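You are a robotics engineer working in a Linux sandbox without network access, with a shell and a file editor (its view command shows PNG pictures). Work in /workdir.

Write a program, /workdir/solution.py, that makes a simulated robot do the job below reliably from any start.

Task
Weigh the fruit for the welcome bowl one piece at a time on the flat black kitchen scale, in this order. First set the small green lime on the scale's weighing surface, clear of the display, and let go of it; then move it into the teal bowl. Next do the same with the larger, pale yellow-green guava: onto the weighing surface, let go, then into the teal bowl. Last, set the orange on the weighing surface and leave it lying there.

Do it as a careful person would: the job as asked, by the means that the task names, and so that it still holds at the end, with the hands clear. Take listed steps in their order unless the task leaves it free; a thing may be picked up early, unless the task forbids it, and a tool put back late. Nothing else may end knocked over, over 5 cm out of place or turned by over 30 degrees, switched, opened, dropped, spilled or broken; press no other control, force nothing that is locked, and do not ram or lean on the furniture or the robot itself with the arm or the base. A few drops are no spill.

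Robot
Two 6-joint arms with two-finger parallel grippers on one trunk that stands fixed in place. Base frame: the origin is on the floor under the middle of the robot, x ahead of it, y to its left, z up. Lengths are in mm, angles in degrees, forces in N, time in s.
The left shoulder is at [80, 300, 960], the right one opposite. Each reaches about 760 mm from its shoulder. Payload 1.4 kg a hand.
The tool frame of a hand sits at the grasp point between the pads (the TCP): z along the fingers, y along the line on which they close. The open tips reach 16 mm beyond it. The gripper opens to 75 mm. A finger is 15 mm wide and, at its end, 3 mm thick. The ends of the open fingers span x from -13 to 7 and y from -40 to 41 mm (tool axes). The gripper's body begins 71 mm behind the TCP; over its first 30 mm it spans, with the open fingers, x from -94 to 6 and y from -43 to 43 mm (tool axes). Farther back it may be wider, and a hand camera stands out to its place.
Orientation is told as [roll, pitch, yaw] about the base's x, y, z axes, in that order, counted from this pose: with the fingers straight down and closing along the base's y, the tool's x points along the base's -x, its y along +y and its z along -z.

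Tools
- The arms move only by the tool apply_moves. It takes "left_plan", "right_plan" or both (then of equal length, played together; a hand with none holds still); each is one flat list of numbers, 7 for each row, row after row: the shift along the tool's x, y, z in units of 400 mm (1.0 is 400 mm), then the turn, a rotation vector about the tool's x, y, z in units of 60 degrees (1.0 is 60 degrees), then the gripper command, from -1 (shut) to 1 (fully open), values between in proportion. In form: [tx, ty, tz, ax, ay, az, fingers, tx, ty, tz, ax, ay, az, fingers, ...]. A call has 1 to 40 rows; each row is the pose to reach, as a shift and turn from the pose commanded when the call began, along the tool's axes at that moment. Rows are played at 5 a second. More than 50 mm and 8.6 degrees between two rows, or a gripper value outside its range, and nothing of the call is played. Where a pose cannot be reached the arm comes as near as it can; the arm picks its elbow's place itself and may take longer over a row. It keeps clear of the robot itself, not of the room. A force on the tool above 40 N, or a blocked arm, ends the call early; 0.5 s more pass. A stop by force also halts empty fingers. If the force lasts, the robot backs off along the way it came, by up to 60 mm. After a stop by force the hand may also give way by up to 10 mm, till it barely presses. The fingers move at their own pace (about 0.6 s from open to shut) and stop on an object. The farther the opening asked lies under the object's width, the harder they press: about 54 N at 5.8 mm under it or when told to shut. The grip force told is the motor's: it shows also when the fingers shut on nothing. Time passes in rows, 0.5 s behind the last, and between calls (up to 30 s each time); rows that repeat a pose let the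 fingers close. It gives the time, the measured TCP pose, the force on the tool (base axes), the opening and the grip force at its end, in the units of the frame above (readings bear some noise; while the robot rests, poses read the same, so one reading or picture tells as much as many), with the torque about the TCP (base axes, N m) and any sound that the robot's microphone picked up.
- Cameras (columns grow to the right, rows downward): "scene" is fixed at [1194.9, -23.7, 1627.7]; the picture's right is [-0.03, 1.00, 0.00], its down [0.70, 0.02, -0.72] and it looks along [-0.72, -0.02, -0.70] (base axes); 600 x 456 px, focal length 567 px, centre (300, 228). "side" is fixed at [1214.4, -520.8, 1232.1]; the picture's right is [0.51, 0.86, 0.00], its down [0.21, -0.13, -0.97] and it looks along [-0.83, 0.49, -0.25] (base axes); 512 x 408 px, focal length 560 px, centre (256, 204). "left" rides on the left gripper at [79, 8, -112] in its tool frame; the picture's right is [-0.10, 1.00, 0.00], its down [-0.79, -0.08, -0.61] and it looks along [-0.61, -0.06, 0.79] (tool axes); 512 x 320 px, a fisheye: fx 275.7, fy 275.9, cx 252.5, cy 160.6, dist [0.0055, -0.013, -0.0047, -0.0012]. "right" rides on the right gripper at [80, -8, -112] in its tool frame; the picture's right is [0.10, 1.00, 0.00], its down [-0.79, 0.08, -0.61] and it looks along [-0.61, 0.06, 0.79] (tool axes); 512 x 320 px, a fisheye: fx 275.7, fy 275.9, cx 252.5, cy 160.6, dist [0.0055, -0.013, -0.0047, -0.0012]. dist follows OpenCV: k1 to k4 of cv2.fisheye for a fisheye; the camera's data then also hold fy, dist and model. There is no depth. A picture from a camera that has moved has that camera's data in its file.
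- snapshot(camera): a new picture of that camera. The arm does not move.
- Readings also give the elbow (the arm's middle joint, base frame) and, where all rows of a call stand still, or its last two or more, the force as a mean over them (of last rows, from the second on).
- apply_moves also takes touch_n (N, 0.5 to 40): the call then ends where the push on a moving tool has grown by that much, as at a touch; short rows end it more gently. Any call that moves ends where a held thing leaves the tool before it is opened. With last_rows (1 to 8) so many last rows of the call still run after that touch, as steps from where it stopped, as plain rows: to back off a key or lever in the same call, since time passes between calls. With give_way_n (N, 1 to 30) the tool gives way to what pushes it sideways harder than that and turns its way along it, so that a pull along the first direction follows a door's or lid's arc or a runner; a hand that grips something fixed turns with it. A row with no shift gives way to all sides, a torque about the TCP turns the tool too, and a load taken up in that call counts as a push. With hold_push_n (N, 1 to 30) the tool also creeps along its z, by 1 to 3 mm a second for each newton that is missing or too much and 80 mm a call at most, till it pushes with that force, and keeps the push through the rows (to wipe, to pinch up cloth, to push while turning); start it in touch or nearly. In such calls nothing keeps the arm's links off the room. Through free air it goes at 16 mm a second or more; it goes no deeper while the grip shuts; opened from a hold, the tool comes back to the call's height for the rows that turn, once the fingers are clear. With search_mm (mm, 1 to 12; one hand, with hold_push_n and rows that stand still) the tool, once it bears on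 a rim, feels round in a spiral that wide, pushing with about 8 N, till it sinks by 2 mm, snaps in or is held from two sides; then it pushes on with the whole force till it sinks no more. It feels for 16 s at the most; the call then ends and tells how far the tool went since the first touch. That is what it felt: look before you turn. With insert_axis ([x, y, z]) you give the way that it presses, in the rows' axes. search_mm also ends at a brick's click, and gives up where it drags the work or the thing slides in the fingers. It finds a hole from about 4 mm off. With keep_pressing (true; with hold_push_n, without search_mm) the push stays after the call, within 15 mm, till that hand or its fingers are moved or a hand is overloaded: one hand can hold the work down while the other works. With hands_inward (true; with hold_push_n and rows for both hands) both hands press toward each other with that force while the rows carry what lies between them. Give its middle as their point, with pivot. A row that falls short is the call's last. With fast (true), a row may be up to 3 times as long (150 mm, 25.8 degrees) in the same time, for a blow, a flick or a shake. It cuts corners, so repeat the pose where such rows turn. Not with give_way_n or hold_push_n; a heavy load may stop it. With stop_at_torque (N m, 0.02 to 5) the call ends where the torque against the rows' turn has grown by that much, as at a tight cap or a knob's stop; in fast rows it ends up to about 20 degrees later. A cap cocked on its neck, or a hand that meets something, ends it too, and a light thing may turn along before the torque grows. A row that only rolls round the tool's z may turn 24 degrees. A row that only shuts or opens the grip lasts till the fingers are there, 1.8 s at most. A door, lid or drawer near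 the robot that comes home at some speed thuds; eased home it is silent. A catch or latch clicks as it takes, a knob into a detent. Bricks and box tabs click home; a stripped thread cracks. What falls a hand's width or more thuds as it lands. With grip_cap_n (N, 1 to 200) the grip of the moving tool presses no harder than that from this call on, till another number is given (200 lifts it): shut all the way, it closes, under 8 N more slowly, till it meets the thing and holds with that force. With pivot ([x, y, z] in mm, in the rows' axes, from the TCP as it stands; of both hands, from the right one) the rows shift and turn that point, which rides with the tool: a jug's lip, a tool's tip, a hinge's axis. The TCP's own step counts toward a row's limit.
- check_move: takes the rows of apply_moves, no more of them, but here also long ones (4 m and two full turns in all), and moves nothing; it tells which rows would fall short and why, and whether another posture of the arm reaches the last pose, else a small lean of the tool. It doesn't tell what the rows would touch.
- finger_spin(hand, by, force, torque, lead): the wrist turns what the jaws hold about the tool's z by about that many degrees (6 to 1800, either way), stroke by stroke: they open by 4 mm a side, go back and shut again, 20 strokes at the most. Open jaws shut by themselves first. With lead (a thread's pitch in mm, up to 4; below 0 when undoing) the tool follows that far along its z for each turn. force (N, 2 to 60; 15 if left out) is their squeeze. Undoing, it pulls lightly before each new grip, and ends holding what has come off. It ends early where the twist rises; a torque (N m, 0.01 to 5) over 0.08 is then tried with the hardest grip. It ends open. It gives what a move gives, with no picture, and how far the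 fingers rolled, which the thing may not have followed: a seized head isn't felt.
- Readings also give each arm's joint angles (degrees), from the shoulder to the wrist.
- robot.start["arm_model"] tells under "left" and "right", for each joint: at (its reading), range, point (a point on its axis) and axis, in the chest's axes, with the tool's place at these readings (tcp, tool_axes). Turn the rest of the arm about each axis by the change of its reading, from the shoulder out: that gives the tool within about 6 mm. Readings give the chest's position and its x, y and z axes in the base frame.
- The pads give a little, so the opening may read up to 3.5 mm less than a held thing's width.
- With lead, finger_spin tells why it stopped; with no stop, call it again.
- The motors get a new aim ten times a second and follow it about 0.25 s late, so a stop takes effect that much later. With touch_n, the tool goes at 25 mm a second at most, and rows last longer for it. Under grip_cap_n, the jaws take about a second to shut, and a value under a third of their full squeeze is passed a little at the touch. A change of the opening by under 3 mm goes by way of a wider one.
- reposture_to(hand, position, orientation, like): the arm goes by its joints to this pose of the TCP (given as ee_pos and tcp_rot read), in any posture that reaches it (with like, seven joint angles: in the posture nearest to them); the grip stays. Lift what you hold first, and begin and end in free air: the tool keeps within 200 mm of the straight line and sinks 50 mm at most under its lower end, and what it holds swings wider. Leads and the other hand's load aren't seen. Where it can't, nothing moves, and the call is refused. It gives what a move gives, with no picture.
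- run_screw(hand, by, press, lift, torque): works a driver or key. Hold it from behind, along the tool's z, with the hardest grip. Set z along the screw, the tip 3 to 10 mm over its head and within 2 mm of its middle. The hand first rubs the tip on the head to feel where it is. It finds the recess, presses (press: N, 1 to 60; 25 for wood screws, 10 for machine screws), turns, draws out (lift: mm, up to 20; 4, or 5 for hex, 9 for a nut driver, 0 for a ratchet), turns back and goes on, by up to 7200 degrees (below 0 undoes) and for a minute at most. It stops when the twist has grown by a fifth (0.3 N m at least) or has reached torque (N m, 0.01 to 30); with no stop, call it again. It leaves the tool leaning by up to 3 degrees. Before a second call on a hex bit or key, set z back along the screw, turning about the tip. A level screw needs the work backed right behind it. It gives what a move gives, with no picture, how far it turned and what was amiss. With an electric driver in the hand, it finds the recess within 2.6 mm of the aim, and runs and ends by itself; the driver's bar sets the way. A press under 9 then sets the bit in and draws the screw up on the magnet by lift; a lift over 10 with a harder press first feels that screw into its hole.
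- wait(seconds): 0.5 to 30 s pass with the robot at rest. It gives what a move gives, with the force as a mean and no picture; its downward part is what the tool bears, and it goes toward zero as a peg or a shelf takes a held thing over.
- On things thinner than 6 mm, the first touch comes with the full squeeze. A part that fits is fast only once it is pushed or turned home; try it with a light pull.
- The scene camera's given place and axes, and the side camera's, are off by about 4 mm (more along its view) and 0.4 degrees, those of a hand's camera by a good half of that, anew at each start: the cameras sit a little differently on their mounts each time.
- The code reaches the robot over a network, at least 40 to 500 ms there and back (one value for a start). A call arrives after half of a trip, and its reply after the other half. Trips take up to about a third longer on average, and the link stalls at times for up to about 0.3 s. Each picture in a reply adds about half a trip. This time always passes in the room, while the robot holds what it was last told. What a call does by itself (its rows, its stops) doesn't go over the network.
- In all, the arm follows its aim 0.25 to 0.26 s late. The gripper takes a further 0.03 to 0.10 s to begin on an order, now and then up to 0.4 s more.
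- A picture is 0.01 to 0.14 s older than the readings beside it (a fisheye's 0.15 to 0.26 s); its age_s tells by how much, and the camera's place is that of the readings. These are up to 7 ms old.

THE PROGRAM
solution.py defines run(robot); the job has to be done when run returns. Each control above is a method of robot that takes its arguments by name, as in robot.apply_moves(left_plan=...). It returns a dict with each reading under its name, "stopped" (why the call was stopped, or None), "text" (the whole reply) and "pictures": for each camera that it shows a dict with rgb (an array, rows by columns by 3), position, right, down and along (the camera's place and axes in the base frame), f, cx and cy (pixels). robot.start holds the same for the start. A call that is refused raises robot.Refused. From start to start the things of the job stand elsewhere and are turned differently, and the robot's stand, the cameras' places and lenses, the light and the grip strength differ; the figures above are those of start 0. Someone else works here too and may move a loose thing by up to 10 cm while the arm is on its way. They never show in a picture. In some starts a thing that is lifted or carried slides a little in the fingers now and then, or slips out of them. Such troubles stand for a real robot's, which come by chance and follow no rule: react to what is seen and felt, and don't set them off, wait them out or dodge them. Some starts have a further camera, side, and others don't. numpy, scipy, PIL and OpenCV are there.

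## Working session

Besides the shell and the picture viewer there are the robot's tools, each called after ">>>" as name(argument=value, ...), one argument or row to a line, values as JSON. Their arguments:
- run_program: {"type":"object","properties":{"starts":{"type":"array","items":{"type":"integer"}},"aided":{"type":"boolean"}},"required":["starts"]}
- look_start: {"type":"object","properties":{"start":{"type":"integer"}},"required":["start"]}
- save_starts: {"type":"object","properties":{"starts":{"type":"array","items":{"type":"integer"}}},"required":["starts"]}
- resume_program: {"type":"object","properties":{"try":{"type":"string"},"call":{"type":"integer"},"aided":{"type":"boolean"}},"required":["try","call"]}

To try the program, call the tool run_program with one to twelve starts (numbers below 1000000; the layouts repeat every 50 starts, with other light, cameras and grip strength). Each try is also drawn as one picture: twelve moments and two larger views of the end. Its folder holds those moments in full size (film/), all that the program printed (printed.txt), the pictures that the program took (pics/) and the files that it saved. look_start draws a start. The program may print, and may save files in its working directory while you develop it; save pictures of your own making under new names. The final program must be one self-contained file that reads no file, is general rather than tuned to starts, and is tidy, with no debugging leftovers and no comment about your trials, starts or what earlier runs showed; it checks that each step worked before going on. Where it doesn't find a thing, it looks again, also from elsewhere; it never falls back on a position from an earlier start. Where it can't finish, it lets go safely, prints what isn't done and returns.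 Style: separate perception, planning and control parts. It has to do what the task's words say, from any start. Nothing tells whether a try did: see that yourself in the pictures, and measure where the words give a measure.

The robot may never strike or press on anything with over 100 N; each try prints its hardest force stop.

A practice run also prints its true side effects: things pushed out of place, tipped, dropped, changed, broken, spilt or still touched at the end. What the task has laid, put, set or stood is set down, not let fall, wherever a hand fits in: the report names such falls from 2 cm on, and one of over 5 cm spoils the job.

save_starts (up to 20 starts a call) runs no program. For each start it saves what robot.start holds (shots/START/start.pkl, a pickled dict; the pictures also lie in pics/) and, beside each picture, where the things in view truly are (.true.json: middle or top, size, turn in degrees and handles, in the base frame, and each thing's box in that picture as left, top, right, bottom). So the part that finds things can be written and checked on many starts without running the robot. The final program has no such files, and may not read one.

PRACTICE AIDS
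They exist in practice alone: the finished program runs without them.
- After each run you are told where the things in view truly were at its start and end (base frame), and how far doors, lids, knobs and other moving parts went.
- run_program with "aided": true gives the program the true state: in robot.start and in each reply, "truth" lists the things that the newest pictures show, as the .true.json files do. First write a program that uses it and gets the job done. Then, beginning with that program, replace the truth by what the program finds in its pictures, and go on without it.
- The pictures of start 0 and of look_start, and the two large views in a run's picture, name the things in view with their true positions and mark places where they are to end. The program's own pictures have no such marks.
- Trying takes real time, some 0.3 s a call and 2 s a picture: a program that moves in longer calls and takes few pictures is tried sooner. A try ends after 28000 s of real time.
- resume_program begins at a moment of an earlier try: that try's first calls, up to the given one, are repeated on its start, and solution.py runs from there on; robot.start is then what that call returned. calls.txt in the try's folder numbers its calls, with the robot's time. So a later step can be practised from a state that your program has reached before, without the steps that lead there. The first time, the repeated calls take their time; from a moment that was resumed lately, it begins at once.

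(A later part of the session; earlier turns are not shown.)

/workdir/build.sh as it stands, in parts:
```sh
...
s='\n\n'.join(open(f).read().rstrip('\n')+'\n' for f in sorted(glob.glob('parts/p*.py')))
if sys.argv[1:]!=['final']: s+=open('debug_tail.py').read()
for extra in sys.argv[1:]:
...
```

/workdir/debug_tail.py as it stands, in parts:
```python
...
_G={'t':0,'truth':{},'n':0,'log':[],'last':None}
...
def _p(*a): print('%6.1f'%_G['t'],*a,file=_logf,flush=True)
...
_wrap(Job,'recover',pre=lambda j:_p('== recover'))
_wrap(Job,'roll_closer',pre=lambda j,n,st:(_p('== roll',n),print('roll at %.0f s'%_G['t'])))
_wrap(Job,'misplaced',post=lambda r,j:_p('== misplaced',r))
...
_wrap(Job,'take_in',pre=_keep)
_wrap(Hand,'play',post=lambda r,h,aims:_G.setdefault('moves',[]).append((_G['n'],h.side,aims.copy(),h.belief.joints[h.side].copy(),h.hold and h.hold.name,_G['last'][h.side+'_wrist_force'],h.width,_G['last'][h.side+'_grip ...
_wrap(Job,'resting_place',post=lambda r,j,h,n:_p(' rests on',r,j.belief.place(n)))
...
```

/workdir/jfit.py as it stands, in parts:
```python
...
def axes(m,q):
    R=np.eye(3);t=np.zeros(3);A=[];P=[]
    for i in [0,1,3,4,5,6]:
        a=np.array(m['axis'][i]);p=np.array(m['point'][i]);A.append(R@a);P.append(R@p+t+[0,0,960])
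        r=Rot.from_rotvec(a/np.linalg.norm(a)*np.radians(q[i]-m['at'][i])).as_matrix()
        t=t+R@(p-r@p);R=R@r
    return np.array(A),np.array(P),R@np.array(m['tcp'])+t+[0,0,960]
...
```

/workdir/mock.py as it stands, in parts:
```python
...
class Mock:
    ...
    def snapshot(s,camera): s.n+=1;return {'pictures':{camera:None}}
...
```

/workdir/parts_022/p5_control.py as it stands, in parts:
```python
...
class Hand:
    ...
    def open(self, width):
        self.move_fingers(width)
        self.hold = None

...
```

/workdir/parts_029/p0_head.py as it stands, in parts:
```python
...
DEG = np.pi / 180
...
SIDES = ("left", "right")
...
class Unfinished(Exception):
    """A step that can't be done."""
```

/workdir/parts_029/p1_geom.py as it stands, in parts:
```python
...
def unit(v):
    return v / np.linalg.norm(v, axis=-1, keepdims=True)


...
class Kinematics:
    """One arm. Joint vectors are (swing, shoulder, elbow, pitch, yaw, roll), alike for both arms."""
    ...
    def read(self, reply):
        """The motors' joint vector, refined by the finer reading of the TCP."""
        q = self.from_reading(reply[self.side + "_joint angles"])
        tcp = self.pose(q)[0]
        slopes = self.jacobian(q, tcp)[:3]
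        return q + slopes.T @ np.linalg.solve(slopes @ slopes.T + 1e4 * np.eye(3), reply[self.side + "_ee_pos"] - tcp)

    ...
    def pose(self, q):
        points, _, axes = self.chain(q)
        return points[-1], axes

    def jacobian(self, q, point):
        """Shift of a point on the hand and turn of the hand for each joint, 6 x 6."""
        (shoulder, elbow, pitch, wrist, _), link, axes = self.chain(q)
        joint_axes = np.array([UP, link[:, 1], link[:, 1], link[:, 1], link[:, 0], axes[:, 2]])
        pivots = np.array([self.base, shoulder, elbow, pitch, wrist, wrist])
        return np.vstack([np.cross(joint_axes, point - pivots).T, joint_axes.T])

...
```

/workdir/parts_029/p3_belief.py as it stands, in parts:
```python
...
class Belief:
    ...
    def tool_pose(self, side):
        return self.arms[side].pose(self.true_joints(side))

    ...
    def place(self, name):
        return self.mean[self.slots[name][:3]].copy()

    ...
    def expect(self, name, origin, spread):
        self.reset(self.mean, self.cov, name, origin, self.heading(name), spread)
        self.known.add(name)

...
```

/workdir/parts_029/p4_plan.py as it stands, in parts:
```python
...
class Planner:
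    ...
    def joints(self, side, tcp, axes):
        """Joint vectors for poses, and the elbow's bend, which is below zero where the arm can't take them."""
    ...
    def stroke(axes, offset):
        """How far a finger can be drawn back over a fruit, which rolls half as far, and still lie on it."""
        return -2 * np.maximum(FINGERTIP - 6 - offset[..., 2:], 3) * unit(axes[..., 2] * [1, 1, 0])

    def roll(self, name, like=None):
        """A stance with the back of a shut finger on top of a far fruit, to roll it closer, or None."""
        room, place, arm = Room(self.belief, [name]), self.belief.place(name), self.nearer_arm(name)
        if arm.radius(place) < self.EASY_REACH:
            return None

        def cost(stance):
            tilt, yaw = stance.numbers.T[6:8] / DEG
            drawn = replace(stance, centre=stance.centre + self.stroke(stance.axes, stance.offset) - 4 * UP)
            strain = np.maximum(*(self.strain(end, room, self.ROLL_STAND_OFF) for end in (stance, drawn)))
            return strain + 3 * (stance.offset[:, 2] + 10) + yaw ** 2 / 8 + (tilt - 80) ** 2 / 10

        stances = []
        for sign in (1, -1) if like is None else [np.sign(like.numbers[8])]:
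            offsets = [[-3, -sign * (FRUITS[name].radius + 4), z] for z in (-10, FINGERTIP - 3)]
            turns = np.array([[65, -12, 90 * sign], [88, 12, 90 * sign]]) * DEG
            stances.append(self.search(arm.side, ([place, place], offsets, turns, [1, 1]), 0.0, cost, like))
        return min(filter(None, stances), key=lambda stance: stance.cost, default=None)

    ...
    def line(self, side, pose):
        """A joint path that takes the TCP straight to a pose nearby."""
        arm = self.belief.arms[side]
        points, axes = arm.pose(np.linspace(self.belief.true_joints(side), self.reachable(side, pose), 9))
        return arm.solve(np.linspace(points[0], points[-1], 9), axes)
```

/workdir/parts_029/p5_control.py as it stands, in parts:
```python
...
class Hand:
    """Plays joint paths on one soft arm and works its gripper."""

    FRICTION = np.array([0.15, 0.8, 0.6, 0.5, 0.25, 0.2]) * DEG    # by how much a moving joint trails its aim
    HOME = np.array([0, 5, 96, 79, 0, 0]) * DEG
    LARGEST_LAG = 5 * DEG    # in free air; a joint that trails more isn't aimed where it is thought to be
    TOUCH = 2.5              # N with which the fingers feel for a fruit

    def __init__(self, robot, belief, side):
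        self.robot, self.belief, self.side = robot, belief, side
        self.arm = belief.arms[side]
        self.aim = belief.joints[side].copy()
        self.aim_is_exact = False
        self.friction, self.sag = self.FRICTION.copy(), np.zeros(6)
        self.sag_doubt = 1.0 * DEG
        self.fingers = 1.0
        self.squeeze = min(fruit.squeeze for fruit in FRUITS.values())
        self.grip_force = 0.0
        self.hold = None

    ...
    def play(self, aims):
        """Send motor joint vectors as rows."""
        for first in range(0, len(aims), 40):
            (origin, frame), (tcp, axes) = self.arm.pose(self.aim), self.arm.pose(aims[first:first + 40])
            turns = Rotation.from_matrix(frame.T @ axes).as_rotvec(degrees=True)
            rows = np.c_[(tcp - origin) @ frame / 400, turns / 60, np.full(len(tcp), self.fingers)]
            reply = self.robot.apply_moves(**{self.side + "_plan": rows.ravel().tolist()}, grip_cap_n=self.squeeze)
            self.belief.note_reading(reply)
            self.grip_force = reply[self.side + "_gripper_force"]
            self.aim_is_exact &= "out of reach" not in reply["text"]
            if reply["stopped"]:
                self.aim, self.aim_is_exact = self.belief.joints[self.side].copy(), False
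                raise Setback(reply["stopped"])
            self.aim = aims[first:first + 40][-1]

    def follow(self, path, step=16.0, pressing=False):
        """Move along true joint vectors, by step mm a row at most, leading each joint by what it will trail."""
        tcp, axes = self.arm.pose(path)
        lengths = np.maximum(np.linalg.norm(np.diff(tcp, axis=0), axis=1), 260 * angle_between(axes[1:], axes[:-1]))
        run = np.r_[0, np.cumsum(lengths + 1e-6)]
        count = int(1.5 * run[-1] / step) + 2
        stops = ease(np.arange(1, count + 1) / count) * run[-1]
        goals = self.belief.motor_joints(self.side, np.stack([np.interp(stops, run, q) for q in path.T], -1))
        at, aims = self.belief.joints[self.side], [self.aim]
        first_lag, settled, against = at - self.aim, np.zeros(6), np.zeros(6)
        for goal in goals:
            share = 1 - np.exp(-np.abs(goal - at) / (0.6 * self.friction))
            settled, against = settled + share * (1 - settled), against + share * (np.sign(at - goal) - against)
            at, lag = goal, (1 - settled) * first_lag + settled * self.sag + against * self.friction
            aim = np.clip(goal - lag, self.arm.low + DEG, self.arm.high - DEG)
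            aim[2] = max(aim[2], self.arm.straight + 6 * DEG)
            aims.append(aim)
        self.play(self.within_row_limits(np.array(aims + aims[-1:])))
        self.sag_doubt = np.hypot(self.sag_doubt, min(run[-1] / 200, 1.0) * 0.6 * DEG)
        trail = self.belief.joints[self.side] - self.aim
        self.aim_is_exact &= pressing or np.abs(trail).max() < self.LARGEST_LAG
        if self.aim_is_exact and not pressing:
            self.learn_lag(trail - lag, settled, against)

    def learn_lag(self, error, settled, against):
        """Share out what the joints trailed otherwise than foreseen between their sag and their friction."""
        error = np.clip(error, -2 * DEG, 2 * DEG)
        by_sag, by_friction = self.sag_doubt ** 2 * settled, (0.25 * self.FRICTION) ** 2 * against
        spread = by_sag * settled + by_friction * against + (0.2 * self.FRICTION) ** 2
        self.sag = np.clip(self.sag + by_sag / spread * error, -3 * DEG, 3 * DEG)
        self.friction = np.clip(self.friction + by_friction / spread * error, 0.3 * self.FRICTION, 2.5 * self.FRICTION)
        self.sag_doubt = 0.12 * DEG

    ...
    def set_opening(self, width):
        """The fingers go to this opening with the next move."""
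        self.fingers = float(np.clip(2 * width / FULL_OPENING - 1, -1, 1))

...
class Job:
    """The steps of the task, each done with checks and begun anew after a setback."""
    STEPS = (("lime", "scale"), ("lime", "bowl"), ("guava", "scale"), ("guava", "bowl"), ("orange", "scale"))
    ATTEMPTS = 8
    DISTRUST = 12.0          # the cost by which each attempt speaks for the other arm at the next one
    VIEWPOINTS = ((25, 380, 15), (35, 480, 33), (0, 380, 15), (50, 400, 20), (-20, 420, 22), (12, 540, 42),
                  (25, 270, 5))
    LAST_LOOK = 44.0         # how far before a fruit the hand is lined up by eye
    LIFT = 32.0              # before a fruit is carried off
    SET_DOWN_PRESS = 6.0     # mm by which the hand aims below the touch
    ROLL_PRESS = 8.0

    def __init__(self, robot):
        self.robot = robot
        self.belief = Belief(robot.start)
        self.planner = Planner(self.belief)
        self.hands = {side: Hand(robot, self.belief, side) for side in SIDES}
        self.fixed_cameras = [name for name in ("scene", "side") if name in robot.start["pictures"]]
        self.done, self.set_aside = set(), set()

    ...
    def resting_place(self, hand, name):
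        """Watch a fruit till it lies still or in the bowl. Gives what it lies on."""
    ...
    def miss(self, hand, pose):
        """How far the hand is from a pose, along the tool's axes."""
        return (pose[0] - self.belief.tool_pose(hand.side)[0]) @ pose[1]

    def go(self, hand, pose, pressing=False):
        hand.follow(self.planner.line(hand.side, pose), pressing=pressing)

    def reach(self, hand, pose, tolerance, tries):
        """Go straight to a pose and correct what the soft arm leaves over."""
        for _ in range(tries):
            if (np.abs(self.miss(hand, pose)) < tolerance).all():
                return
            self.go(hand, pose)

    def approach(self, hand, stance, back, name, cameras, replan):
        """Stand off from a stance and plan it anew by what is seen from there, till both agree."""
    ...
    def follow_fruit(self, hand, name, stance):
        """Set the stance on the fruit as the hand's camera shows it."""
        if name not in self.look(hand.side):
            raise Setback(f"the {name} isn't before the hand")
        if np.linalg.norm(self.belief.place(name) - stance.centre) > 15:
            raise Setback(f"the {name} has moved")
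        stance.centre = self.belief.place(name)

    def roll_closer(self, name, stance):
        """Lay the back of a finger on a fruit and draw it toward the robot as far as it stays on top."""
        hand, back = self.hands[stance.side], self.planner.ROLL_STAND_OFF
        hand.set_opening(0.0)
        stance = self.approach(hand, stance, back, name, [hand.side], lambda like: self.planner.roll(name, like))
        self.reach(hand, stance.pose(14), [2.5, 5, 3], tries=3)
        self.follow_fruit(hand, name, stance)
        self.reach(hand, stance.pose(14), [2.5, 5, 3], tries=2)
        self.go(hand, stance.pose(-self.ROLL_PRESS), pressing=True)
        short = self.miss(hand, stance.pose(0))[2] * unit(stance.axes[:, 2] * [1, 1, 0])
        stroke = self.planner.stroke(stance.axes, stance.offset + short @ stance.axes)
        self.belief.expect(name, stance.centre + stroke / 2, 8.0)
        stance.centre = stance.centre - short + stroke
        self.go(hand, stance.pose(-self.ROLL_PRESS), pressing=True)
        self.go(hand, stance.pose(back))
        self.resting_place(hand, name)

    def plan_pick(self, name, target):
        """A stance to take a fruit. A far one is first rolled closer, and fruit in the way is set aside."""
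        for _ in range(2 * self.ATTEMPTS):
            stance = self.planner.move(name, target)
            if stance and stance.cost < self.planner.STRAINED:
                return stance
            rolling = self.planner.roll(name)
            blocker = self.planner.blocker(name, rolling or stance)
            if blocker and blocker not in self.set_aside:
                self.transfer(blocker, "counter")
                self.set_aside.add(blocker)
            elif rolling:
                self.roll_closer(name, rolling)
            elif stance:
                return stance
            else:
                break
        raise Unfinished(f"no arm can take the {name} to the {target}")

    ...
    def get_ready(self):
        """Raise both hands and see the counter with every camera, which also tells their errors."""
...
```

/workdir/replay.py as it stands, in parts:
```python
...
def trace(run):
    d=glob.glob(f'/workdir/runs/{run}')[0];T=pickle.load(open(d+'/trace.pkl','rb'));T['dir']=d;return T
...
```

```bash
cd /workdir && python3 - <<'P'
import re
s=open('parts/p5_control.py').read()
s=s.replace('''    HOME = np.array([0, 5, 96, 79, 0, 0]) * DEG
''','''    STIFFNESS = np.array([80, 80, 80, 20, 10, 10]) * 1e3            # N mm for each radian
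    HOME = np.array([0, 5, 96, 79, 0, 0]) * DEG
''')
s=s.replace('''        self.sag_doubt = 1.0 * DEG
        self.fingers''','''        self.sag_doubt = 1.0 * DEG
        self.bearing = np.zeros(6)
        self.fingers''')
s=s.replace('''                self.aim, self.aim_is_exact = self.belief.joints[self.side].copy(), False
''','''                self.aim, self.aim_is_exact = self.belief.joints[self.side].copy(), False
                self.bearing = np.zeros(6)
''')
s=s.replace('''        first_lag, settled, against = at - self.aim, np.zeros(6), np.zeros(6)
''','''        first_lag, settled, against = at - self.aim + self.bearing, np.zeros(6), np.zeros(6)
''')
s=s.replace('''            aim = np.clip(goal - lag, self.arm.low''','''            aim = np.clip(goal - lag + self.bearing, self.arm.low''')
s=s.replace('''    def learn_lag(self''','''    def bear_down(self, force):
        """Aim the joints so much farther that the fingers press down with this force on what they touch."""
        q = self.belief.joints[self.side]
        bearing = -force * self.arm.jacobian(q, self.arm.pose(q)[0])[2] / self.STIFFNESS
        aims, self.bearing = np.linspace(self.aim, self.aim + bearing - self.bearing, 5)[1:], bearing
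        self.play(aims)

    def learn_lag(self''')
open('parts/p5_control.py','w').write(s)
d=open('debug_tail.py').read()
d=d.replace("h.width,_G['last'][h.side+'_gripper_force'])))","h.width,_G['last'][h.side+'_gripper_force'],_G['last'][h.side+'_moment'])))")
open('debug_tail.py','w').write(d)
P
cat > roll_test.py <<'P'


# ---- experiment: how a far guava follows the finger
def _truth(job,tag,hand):
    job.robot.snapshot(camera='scene')
    g=np.array(_G['truth']['guava']['centre'],float);tcp,ax=job.belief.tool_pose(hand.side)
    _p('T %-7s guava %s tcp %s tilt %.1f tip %.1f F %s'%(tag,g,tcp,np.arccos(-ax[2,2])/DEG,(tcp+16*ax[:,2]-g)@unit(ax[:,2]*[1,1,0]),_G['last'][hand.side+'_wrist_force']))
def _roll(self,name,stance):
    hand, back = self.hands[stance.side], self.planner.ROLL_STAND_OFF
    hand.set_opening(0.0)
    stance = self.approach(hand, stance, back, name, [hand.side], lambda like: self.planner.roll(name, like))
    self.reach(hand, stance.pose(14), [2.5, 5, 3], tries=3)
    self.follow_fruit(hand, name, stance)
    self.reach(hand, stance.pose(14), [2.5, 5, 3], tries=2)
    self.go(hand, stance.pose(0), pressing=True)
    _truth(self,'touch',hand)
    hand.bear_down(2.5)
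    _truth(self,'press',hand)
    short = self.miss(hand, stance.pose(0))[2] * unit(stance.axes[:, 2] * [1, 1, 0])
    stroke = self.planner.stroke(stance.axes, stance.offset + short @ stance.axes)
    stroke = stroke + 6*unit(stroke)
    c0=stance.centre.copy()
    for k in (0.5,1.0):
        stance.centre = c0 - short + k*stroke
        self.go(hand, stance.pose(0), pressing=True)
        _truth(self,'s=%d'%(k*np.linalg.norm(stroke)),hand)
    self.belief.expect(name, c0 + stroke / 2, 8.0)
    hand.bear_down(0)
    _truth(self,'eased',hand)
    self.go(hand, stance.pose(back))
    self.resting_place(hand, name)
    _truth(self,'rest',hand)
    _G['rolls']=_G.get('rolls',0)+1
    if _G['rolls']>=4: raise Unfinished('test over')
Job.roll_closer=_roll
def _co(self):
    self.get_ready();self.plan_pick('guava','scale');raise Unfinished('test over')
Job.carry_out=_co
P
./build.sh roll_test.py
```

```text
1800 lines
```

>>> run_program(
  starts=[46,268807],
  aided=true,
)

```text
start 46: the program ran to its end; ended at 224 s after 117 calls; force stops 0; side effects: none; picture: runs/031_start46/film.png
truly, at the start (base frame, mm): lime middle [540.0, 169.0, 893.0], turned 8.0 degrees; kitchen scale pan top [521.0, -38.0, 893.0], turned 180.0 degrees; welcome fruit bowl middle [721.0, -20.0, 906.0], turned -10.0 degrees; guava middle [828.0, -216.0, 904.0], turned -161.0 degrees; orange middle [506.0, -290.0, 909.0], turned 89.0 degrees; kitchen scale tare button middle [466.0, 66.0, 894.0], slid to -0.0 (shut 0.0, open 2.0); body lotion bottle middle [620.0, 180.0, 930.0], turned 75.0 degrees; kitchen scale middle [521.0, -20.0, 884.0], turned 180.0 degrees; rose wine bottle middle [648.0, -522.0, 1036.0], turned 122.0 degrees; gift basket middle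 [721.0, 400.0, 897.0], turned 94.0 degrees
truly, at the end (base frame, mm): lime middle [540.0, 169.0, 893.0], turned 8.0 degrees; kitchen scale pan top [521.0, -38.0, 893.0], turned 180.0 degrees; welcome fruit bowl middle [721.0, -20.0, 906.0], turned -10.0 degrees; guava middle [752.0, -228.0, 904.0], turned -1.0 degrees; orange middle [497.0, -397.0, 909.0], turned 81.0 degrees; kitchen scale tare button middle [466.0, 66.0, 894.0], slid to -0.0 (shut 0.0, open 2.0); body lotion bottle middle [620.0, 180.0, 930.0], turned 75.0 degrees; kitchen scale middle [521.0, -20.0, 884.0], turned 180.0 degrees; rose wine bottle middle [648.0, -522.0, 1036.0], turned 122.0 degrees; gift basket middle [721.0, 400.0, 897.0], turned 94.0 degrees
truly, parts that move: kitchen scale tare button slides from 0 (shut) to 2 (open) mm: -0 at the start, -0 to -0 on the way, -0 at the end; bottle drawer slides from 0 (shut) to 425 (open) mm: 0 at the start, 0 to 0 on the way, 0 at the end; gadget top drawer slides from 0 (shut) to 425 (open) mm: 0 at the start, 0 to 0 on the way, 0 at the end
aside at 30 s
Stopped: test over.
Not done: lime to the scale, lime to the bowl, guava to the scale, guava to the bowl, orange to the scale
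robot time 224 s, real 538 s, cpu 32 s, calls 117

start 268807: the program ran to its end; ended at 140 s after 98 calls; force stops 0; side effects: none; picture: runs/031_start268807/film.png
truly, at the start (base frame, mm): lime middle [478.0, 280.0, 893.0], turned -86.0 degrees; kitchen scale pan top [542.0, 12.0, 893.0], turned 180.0 degrees; welcome fruit bowl middle [742.0, 30.0, 906.0], turned -10.0 degrees; guava middle [828.0, -212.0, 904.0], turned -31.0 degrees; orange middle [444.0, -169.0, 909.0], turned 64.0 degrees; kitchen scale tare button middle [487.0, 116.0, 894.0], slid to -0.0 (shut 0.0, open 2.0); body lotion bottle middle [620.0, 230.0, 930.0], turned 75.0 degrees; kitchen scale middle [542.0, 30.0, 884.0], turned 180.0 degrees; rose wine bottle middle [648.0, -472.0, 1036.0], turned 122.0 degrees
truly, at the end (base frame, mm): lime middle [478.0, 280.0, 893.0], turned -86.0 degrees; kitchen scale pan top [542.0, 12.0, 893.0], turned 180.0 degrees; welcome fruit bowl middle [742.0, 30.0, 906.0], turned -10.0 degrees; guava middle [752.0, -210.0, 904.0], turned -151.0 degrees; orange middle [444.0, -169.0, 909.0], turned 64.0 degrees; kitchen scale tare button middle [487.0, 116.0, 894.0], slid to -0.0 (shut 0.0, open 2.0); body lotion bottle middle [620.0, 230.0, 930.0], turned 75.0 degrees; kitchen scale middle [542.0, 30.0, 884.0], turned 180.0 degrees; rose wine bottle middle [648.0, -472.0, 1036.0], turned 122.0 degrees
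truly, parts that move: kitchen scale tare button slides from 0 (shut) to 2 (open) mm: -0 at the start, -0 to -0 on the way, -0 at the end; gadget top drawer slides from 0 (shut) to 425 (open) mm: 0 at the start, 0 to 0 on the way, 0 at the end; bottle drawer slides from 0 (shut) to 425 (open) mm: 0 at the start, 0 to 0 on the way, 0 at the end
Stopped: test over.
Not done: lime to the scale, lime to the bowl, guava to the scale, guava to the bowl, orange to the scale
robot time 140 s, real 378 s, cpu 22 s, calls 98
```

```bash
cd /workdir && for r in runs/031_*; do echo $r; grep -E " T |STANCE right at \[ (7|8)" $r/log.txt | sed 's/  */ /g' | cut -c1-150; done
cat > stiff.py <<'P'
import pickle,sys,glob,numpy as np,importlib.util
sys.path.insert(0,'.')
src='\n'.join(open(f).read() for f in sorted(glob.glob('parts/p[01]*.py')));exec(src)
L=[];T=[]
for r in sorted(glob.glob('runs/%s*'%sys.argv[1])):
    tr=pickle.load(open(r+'/trace.pkl','rb'));arms={s:Kinematics(tr['start'],s) for s in SIDES}
    prev={}
    for n,side,aims,q,hold,F,w,gf,M in tr['moves']:
        a=arms[side];tau=a.jacobian(q,a.pose(q)[0]).T@np.r_[F,np.array(M)*1000]
        lag=q-aims[-1]
        if side in prev and np.abs(prev[side][0]-q).max()<12*DEG: L.append(lag-prev[side][1]);T.append(tau-prev[side][2])
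        prev[side]=(q,lag,tau)
L=np.array(L);T=np.array(T)/1000
for j in range(6):
    k=(L[:,j]@T[:,j])/(L[:,j]@L[:,j]);print(j,'k=%.1f'%k,'corr %.2f'%np.corrcoef(L[:,j],T[:,j])[0,1],len(L))
P
python3 stiff.py 031
```

```text
runs/031_start268807
 37.7 STANCE right at [ 829.2 -212.1 904.1] tilt88 yaw4 roll90 bend16 off[ -3. -33.1 1.6] way[0. 0. 1.] c57
 44.2 T touch guava [ 828. -212. 904.] tcp [ 828.8 -210.1 941.8] tilt 88.0 tip 16.8 F [-1.8, 0.3, 2.6]
 46.1 T press guava [ 828. -212. 903.] tcp [ 827.8 -209.4 937.3] tilt 89.4 tip 15.8 F [4.1, 0.9, 3.6]
 47.8 T s=10 guava [ 822. -213. 904.] tcp [ 816.5 -211.3 937.1] tilt 89.1 tip 10.5 F [3.8, 0.6, 0.8]
 49.5 T s=21 guava [ 817. -213. 904.] tcp [ 806.4 -209.3 937. ] tilt 89.1 tip 5.4 F [7.1, 0.5, -0.2]
 51.4 T eased guava [ 817. -212. 904.] tcp [ 806.3 -208.3 939.2] tilt 89.0 tip 5.4 F [4.5, -0.3, -2.8]
 58.2 T rest guava [ 813. -211. 904.] tcp [ 807.1 -208.8 957.7] tilt 86.3 tip 10.1 F [1.1, 0.3, -1.8]
 62.0 STANCE right at [ 812.4 -212.6 903.7] tilt86 yaw1 roll90 bend21 off[ -3. -33.1 -10. ] way[0. 0. 1.] c11
 67.2 T touch guava [ 813. -211. 904.] tcp [ 824.9 -210.3 941.3] tilt 86.9 tip 27.9 F [-15.9, -0.6, 3.6]
 69.1 T press guava [ 812. -211. 904.] tcp [ 823.6 -210.4 939.4] tilt 88.2 tip 27.6 F [6.8, 1.2, 1.6]
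 71.2 T s=21 guava [ 800. -212. 904.] tcp [ 800.2 -210.5 938.4] tilt 87.7 tip 16.3 F [8.1, 1.5, 0.1]
 73.2 T s=43 guava [ 789. -212. 903.] tcp [ 778. -210.7 933.4] tilt 87.0 tip 5.1 F [6.3, 0.8, -0.3]
 75.1 T eased guava [ 793. -211. 902.] tcp [ 777.5 -211.3 933.9] tilt 86.6 tip 0.5 F [2.3, -1.2, -1.8]
 81.9 T rest guava [ 793. -211. 902.] tcp [ 777.8 -210.7 964.6] tilt 86.0 tip 0.8 F [-0.1, 1.1, -2.3]
 86.1 STANCE right at [ 791.3 -212.1 903.7] tilt80 yaw-4 roll89 bend31 off[ -3. -33.1 -10. ] way[0. 0. 1.] c0
 91.0 T touch guava [ 793. -211. 902.] tcp [ 806.1 -207.4 938.6] tilt 80.3 tip 29.2 F [1.4, 0.6, 2.2]
 92.9 T press guava [ 793. -211. 901.] tcp [ 805.5 -205.8 936.9] tilt 81.2 tip 28.8 F [7.0, -0.1, 2.6]
 95.0 T s=21 guava [ 781. -211. 903.] tcp [ 782.6 -208.9 936.2] tilt 81.0 tip 17.7 F [6.6, 1.2, 0.0]
 97.1 T s=43 guava [ 774. -210. 902.] tcp [ 760.2 -210.3 934.3] tilt 80.6 tip 2.1 F [6.0, 0.5, -0.6]
 99.0 T eased guava [ 774. -210. 903.] tcp [ 759.7 -211.5 936.1] tilt 80.6 tip 1.5 F [7.4, 0.0, -3.5]
 105.7 T rest guava [ 774. -210. 903.] tcp [ 762.1 -212.6 974.6] tilt 80.5 tip 3.7 F [-0.2, -0.4, -2.5]
 110.9 STANCE right at [ 773.4 -211.5 903.7] tilt80 yaw-4 roll89 bend44 off[ -3. -33.1 -10. ] way[0. 0. 1.] c0
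 115.8 T touch guava [ 774. -210. 903.] tcp [ 788.4 -206.2 938.1] tilt 80.4 tip 30.5 F [-2.8, -0.6, 1.7]
 117.7 T press guava [ 774. -210. 902.] tcp [ 788.5 -205.4 936. ] tilt 80.9 tip 30.8 F [-2.2, -0.3, 3.6]
 119.8 T s=23 guava [ 762. -211. 905.] tcp [ 765.2 -207.3 939.4] tilt 81.7 tip 19.5 F [5.2, 0.2, 0.9]
 121.9 T s=46 guava [ 750. -211. 904.] tcp [ 742. -208.4 937.3] tilt 81.2 tip 8.2 F [7.6, 1.1, -0.3]
 123.8 T eased guava [ 752. -210. 904.] tcp [ 741.6 -209.8 938.8] tilt 81.1 tip 5.5 F [5.3, -0.1, -1.8]
 130.4 T rest guava [ 752. -210. 904.] tcp [ 741.9 -211.1 970.8] tilt 80.5 tip 5.7 F [-1.9, 0.3, -2.0]
runs/031_start46
 88.0 STANCE right at [ 833.8 -215.8 904. ] tilt88 yaw-5 roll-90 bend14 off[-3. 33.1 4. ] way[0. 0. 1.] c69
 94.9 T touch guava [ 828. -216. 904.] tcp [ 833. -220.9 940.7] tilt 88.3 tip 19.7 F [-3.8, -0.5, 3.2]
 97.6 T press guava [ 828. -216. 903.] tcp [ 832.8 -221.1 937.2] tilt 88.7 tip 19.5 F [-1.5, 0.3, 3.2]
 100.0 T s=8 guava [ 823. -217. 904.] tcp [ 823.7 -223.1 937.5] tilt 89.4 tip 15.3 F [2.2, 1.1, 0.4]
 102.4 T s=17 guava [ 819. -217. 904.] tcp [ 815.7 -223.5 938.2] tilt 89.4 tip 11.3 F [9.8, 1.1, -1.3]
 105.2 T eased guava [ 819. -217. 905.] tcp [ 815.3 -225. 939.7] tilt 89.1 tip 10.6 F [-3.8, -0.4, 0.8]
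 113.5 T rest guava [ 813. -219. 904.] tcp [ 814.7 -223.1 961.5] tilt 87.4 tip 16.7 F [0.5, 0.2, -2.3]
 118.9 STANCE right at [ 822.2 -219.3 903.7] tilt88 yaw-4 roll-90 bend16 off[-3. 33.1 -6.5] way[0. 0. 1.] c33
 125.2 T touch guava [ 813. -218. 904.] tcp [ 830.3 -220.3 943.5] tilt 88.8 tip 32.4 F [-0.2, -0.3, 2.2]
 127.6 T press guava [ 813. -218. 904.] tcp [ 829.9 -220.5 941.3] tilt 89.3 tip 32.1 F [-0.5, -1.0, 4.4]
 130.2 T s=18 guava [ 802. -220. 904.] tcp [ 811.1 -225.7 940.7] tilt 89.3 tip 23.7 F [8.7, 1.5, 0.8]
 133.1 T s=37 guava [ 793. -222. 902.] tcp [ 793.2 -229.6 935. ] tilt 88.6 tip 14.6 F [5.1, 0.7, -0.4]
 135.6 T eased guava [ 792. -222. 902.] tcp [ 792.6 -228.5 937.5] tilt 88.2 tip 15.2 F [2.8, 0.8, -2.2]
 143.9 T rest guava [ 792. -222. 902.] tcp [ 792.4 -228. 967.7] tilt 87.5 tip 15.1 F [0.1, 1.1, -1.8]
 148.9 STANCE right at [ 800.4 -224.9 903.7] tilt82 yaw0 roll-90 bend29 off[ -3. 33.1 -10. ] way[0. 0. 1.] c2
 155.6 T touch guava [ 792. -222. 902.] tcp [ 815.3 -225.3 940.2] tilt 82.4 tip 38.3 F [1.2, -0.3, 1.5]
 158.0 T press guava [ 792. -222. 901.] tcp [ 815.3 -225. 937.5] tilt 83.1 tip 38.4 F [-11.2, -0.7, 4.9]
 160.8 T s=23 guava [ 780. -224. 903.] tcp [ 792. -228.5 937.6] tilt 82.6 tip 27.0 F [10.3, 1.4, -0.6]
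 163.6 T s=46 guava [ 769. -225. 904.] tcp [ 770.2 -232.5 937.4] tilt 83.1 tip 16.0 F [6.6, 0.9, -0.3]
 166.2 T eased guava [ 774. -225. 903.] tcp [ 769.5 -232.2 937.6] tilt 82.3 tip 10.3 F [4.2, 1.4, -2.4]
 174.2 T rest guava [ 774. -225. 903.] tcp [ 769.6 -232.8 972.4] tilt 82.0 tip 10.3 F [-0.5, -0.2, -2.0]
 186.5 STANCE right at [ 783.6 -227.3 903.7] tilt80 yaw-6 roll89 bend38 off[ -3. -33.1 -10. ] way[0. 0. 1.] c0
 193.0 T touch guava [ 774. -225. 903.] tcp [ 798.4 -222.2 938.5] tilt 80.7 tip 40.4 F [-9.7, 0.2, 4.5]
 195.6 T press guava [ 774. -225. 902.] tcp [ 798.1 -221.3 936.8] tilt 81.1 tip 40.2 F [-4.3, 0.1, 3.9]
 198.5 T s=22 guava [ 762. -226. 905.] tcp [ 776.3 -224.9 940. ] tilt 81.8 tip 30.1 F [6.7, 0.1, 0.0]
 201.2 T s=45 guava [ 750. -228. 904.] tcp [ 752.9 -227.5 938.3] tilt 81.3 tip 18.7 F [4.6, 0.9, -0.2]
 204.1 T eased guava [ 750. -228. 904.] tcp [ 752.5 -227.5 940.3] tilt 81.2 tip 18.4 F [3.4, 0.1, -0.5]
 212.5 T rest guava [ 752. -228. 904.] tcp [ 752.1 -229. 970.4] tilt 80.2 tip 15.8 F [-0.9, -0.7, -2.8]
0 k=35.1 corr 0.14 58
1 k=51.9 corr 0.55 58
2 k=41.2 corr 0.63 58
3 k=4.3 corr 0.29 58
4 k=5.7 corr 0.11 58
5 k=5.5 corr 0.42 58
```

```bash
cd /workdir && cp parts_029/p5_control.py parts/p5_control.py && python3 - <<'P'
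s=open('parts/p5_control.py').read()
def rep(a,b):
    global s
    assert s.count(a)==1,(s.count(a),a)
    s=s.replace(a,b)
rep('''    HOME = np.array([0, 5, 96, 79, 0, 0]) * DEG
''','''    STIFFNESS = np.array([80, 80, 80, 20, 10, 10]) * 1e3           # of the joints, in N mm for each radian
    HOME = np.array([0, 5, 96, 79, 0, 0]) * DEG
''')
rep('''    def follow(self, path, step=16.0, pressing=False):
        """Move along true joint vectors, by step mm a row at most, leading each joint by what it will trail."""
''','''    def follow(self, path, step=16.0, pressing=False, bearing=0.0):
        """Move along true joint vectors, by step mm a row at most, leading each joint by what it will trail.
        The bearing is the part of the joints' aim that keeps up a push."""
''')
rep('''first_lag, settled, against = at - self.aim, np''','''first_lag, settled, against = at - self.aim + bearing, np''')
rep('''np.clip(goal - lag, self.arm.low''','''np.clip(goal - lag + bearing, self.arm.low''')
rep('''    def learn_lag(self''','''    def drag(self, path, force):
        """Follow a path slowly while the fingers press down with this force on what they touch."""
        q, shares = self.belief.joints[self.side], np.linspace(0.25, 1, 4)
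        bearing = -force * self.arm.jacobian(q, self.arm.pose(q)[0])[2] / self.STIFFNESS
        self.play(self.aim + np.outer(shares, bearing))
        self.follow(path, 6.0, pressing=True, bearing=bearing)
        self.play(self.aim - np.outer(shares, bearing))

    def learn_lag(self''')
rep('''    ROLL_PRESS = 8.0
''','''    ROLL_PUSH = 2.5          # N with which a finger lies on the fruit that it rolls
''')
rep('''    def roll_closer(self, name, stance):
        """Lay the back of a finger on a fruit and draw it toward the robot as far as it stays on top."""
''','''    def roll_closer(self, name, stance, farther):
        """Lay the back of a finger on a fruit and draw it toward the robot as far as it stays on top, and so much
        farther. Tells whether the fruit has come to rest closer."""
''')
rep('''        self.go(hand, stance.pose(-self.ROLL_PRESS), pressing=True)
        short = self.miss(hand, stance.pose(0))[2] * unit(stance.axes[:, 2] * [1, 1, 0])
        stroke = self.planner.stroke(stance.axes, stance.offset + short @ stance.axes)
        self.belief.expect(name, stance.centre + stroke / 2, 8.0)
        stance.centre = stance.centre - short + stroke
        self.go(hand, stance.pose(-self.ROLL_PRESS), pressing=True)
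        self.go(hand, stance.pose(back))
        self.resting_place(hand, name)
''','''        self.go(hand, stance.pose(0), pressing=True)
        before, outward = stance.centre, unit(stance.axes[:, 2] * [1, 1, 0])
        short = self.miss(hand, stance.pose(0))[2] * outward
        stroke = self.planner.stroke(stance.axes, stance.offset + short @ stance.axes) - farther * outward
        self.belief.expect(name, before + stroke / 2, 8.0)
        stance.centre = before - short + stroke
        hand.drag(self.planner.line(hand.side, stance.pose(0)), self.ROLL_PUSH)
        self.go(hand, stance.pose(back))
        self.resting_place(hand, name)
        return (before - self.belief.place(name)) @ outward > 5
''')
rep('''        for _ in range(2 * self.ATTEMPTS):
            stance = self.planner.move''','''        farther = 0.0
        for _ in range(2 * self.ATTEMPTS):
            stance = self.planner.move''')
rep('''                self.roll_closer(name, rolling)
''','''                farther = 0.0 if self.roll_closer(name, rolling, farther) else min(farther + 8, 24.0)
''')
open('parts/p5_control.py','w').write(s)
s=open('parts/p4_plan.py').read()
rep('FINGERTIP - 6 - offset','FINGERTIP - 3 - offset')
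rep('''        return min(filter(None, stances), key=lambda stance: stance.cost, default=None)''',
'''        rolled = self.belief.joints[arm.side][5]
        return min(filter(None, stances), key=lambda s: s.cost + abs(s.numbers[8] - rolled), default=None)''')
open('parts/p4_plan.py','w').write(s)
d=open('debug_tail.py').read()
d=d.replace("pre=lambda j,n,st:(_p('== roll',n),print('roll at %.0f s'%_G['t'])))","pre=lambda j,n,st,f:(_p('== roll',n,f),print('roll at %.0f s'%_G['t'],j.belief.place(n),f)))")
open('debug_tail.py','w').write(d)
P
./build.sh; cat t_plan3.py | head -60; cat rel.py | head -40
```

```text
1767 lines
from load import *
from data import shot
import time,sys
def gap(st,b,names):
    q=b.arms[st.side].solve(*st.pose(0));return Room(b,names).arm_gap(st.side,q,st.opening)
def sh(st,b,names): return show(st,b)+(' g%.0f'%gap(st,b,names) if st else '')
for s in (map(int,sys.argv[1:]) if sys.argv[1:] else range(35)):
    d,T=shot(s);b=true_belief(d,T);P=Planner(b);t=time.time()
    r=b.arms['right'].radius(b.place('guava'))
    if r<690: 
        st=P.pick('right',Hold('guava'))
        if st is None or st.cost>15: print(s,'r%.0f'%r,sh(st,b,['guava']))
        continue
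    out=[sh(P.pick('right',Hold('guava')),b,['guava']),sh(P.pick('right',Hold('guava'),['orange']),b,['guava','orange']),'ROLL '+sh(P.roll('guava'),b,['guava']),sh(P.roll('guava',['orange']),b,['guava','orange'])]
    pt=P.put('right',Hold('orange'),'counter')
    print(s,'r%.0f'%r,b.place('guava')[:2],b.place('orange')[:2],' | '.join(out).replace(', ',','),'aside',pt.centre.round(),'c%.0f'%pt.cost)
from replay import *
import sys
for d in sorted(glob.glob('runs/'+sys.argv[1]+'*')):
    T=trace(d[5:]);M=T['moves'];out=[]
    for i,m in enumerate(M[:-1]):
        if m[4] and M[i+1][6]>m[6]+4:
            L=[l for l in T['looks'] if l[0]<m[0]][-1];b,_=belief_at(T,L[0]);b.joints[m[1]]=m[3];h=L[4][m[1]]
            if not h: continue
            tcp,ax=b.tool_pose(m[1]);p=tcp+ax@h['offset']
            if b.carrier(p)=='bowl' and p[2]<975:
                R=np.linalg.norm((p-b.place('bowl'))[:2]);c,r,f=b.arms[m[1]].balls(b.true_joints(m[1]),m[6]);g=distance_to('bowl',c-b.place('bowl'))-r
                out.append('%s R%.0f z%.0f gap%.1f armgap %.1f/%.1f tilt%.0f off%s'%(m[4][0],R,p[2],distance_to('bowl',p-b.place('bowl'))-FRUITS[m[4]].radius,g[f].min(),g[~f].min(),np.arccos(-ax[2,2])/DEG,h['offset'].round()[[0,2]]))
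    print(d[5:].ljust(16),' | '.join(out))
```

```bash
cd /workdir && python3 - <<'P'
import glob,json,os
rows=[]
for d in sorted(glob.glob('shots/*'),key=lambda d:int(os.path.basename(d))):
    T={}
    for f in glob.glob(d+'/**/*.true.json',recursive=True):
        j=json.load(open(f))
        for o in (j if isinstance(j,list) else j.get('things',[])): T[o['name']]=o
    def c(n): return [round(x) for x in T[n]['centre'][:2]] if n in T else None
    print(os.path.basename(d),c('guava'),c('welcome fruit bowl'),c('lime'),c('orange'))
P
```

```text
0 [596, -195] [716, 14] [522, 175] [484, -252]
1 [632, -227] [719, 70] [516, 208] [483, -142]
2 [740, -206] [701, 20] [498, 269] [620, -213]
3 [748, -280] [735, 30] [518, 217] [547, -275]
4 [767, -204] [742, 52] [514, 265] [449, -187]
5 [706, -360] [749, -18] [431, 179] [514, -269]
6 [610, -317] [732, -20] [511, 172] [690, -215]
7 [828, -212] [742, 30] [478, 280] [444, -169]
8 [621, -266] [734, -23] [495, 244] [515, -206]
9 [805, -192] [736, 30] [481, 346] [454, -233]
10 [773, -115] [700, 52] [548, 272] [555, -170]
11 [775, -332] [738, -16] [509, 246] [562, -345]
12 [746, -272] [739, 30] [541, 283] [590, -152]
13 [717, -286] [742, -43] [439, 228] [537, -268]
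14 [653, -278] [747, 46] [526, 174] [480, -229]
15 [670, -259] [747, -80] [505, 267] [554, -276]
16 [685, -156] [700, 75] [592, 298] [538, -155]
17 [555, -196] [730, -27] [519, 235] [445, -243]
18 [672, -322] [739, -87] [430, 98] [502, -372]
19 [653, -201] [700, 8] [459, 310] [547, -281]
20 [681, -239] [729, -8] [514, 223] [436, -302]
21 [728, -295] [742, -105] [578, 221] [573, -353]
22 [814, -234] [732, -44] [451, 195] [592, -295]
23 [731, -251] [741, -48] [494, 236] [483, -268]
24 [789, -263] [711, -35] [415, 256] [590, -269]
25 [719, -263] [744, -20] [616, 259] [587, -254]
26 [689, -222] [693, -28] [441, 284] [496, -326]
27 [808, -313] [717, -140] [555, 116] [653, -365]
28 [687, -255] [747, -21] [525, 154] [482, -271]
29 [681, -224] [700, 21] [488, 257] [474, -275]
30 [704, -140] [669, 30] [533, 321] [486, -191]
31 [790, -175] [742, -12] [456, 164] [480, -280]
32 [620, -261] [745, 30] [554, 269] [455, -167]
33 [662, -221] [718, -4] [498, 137] [468, -204]
34 [697, -175] [738, 37] [544, 196] [511, -226]
```

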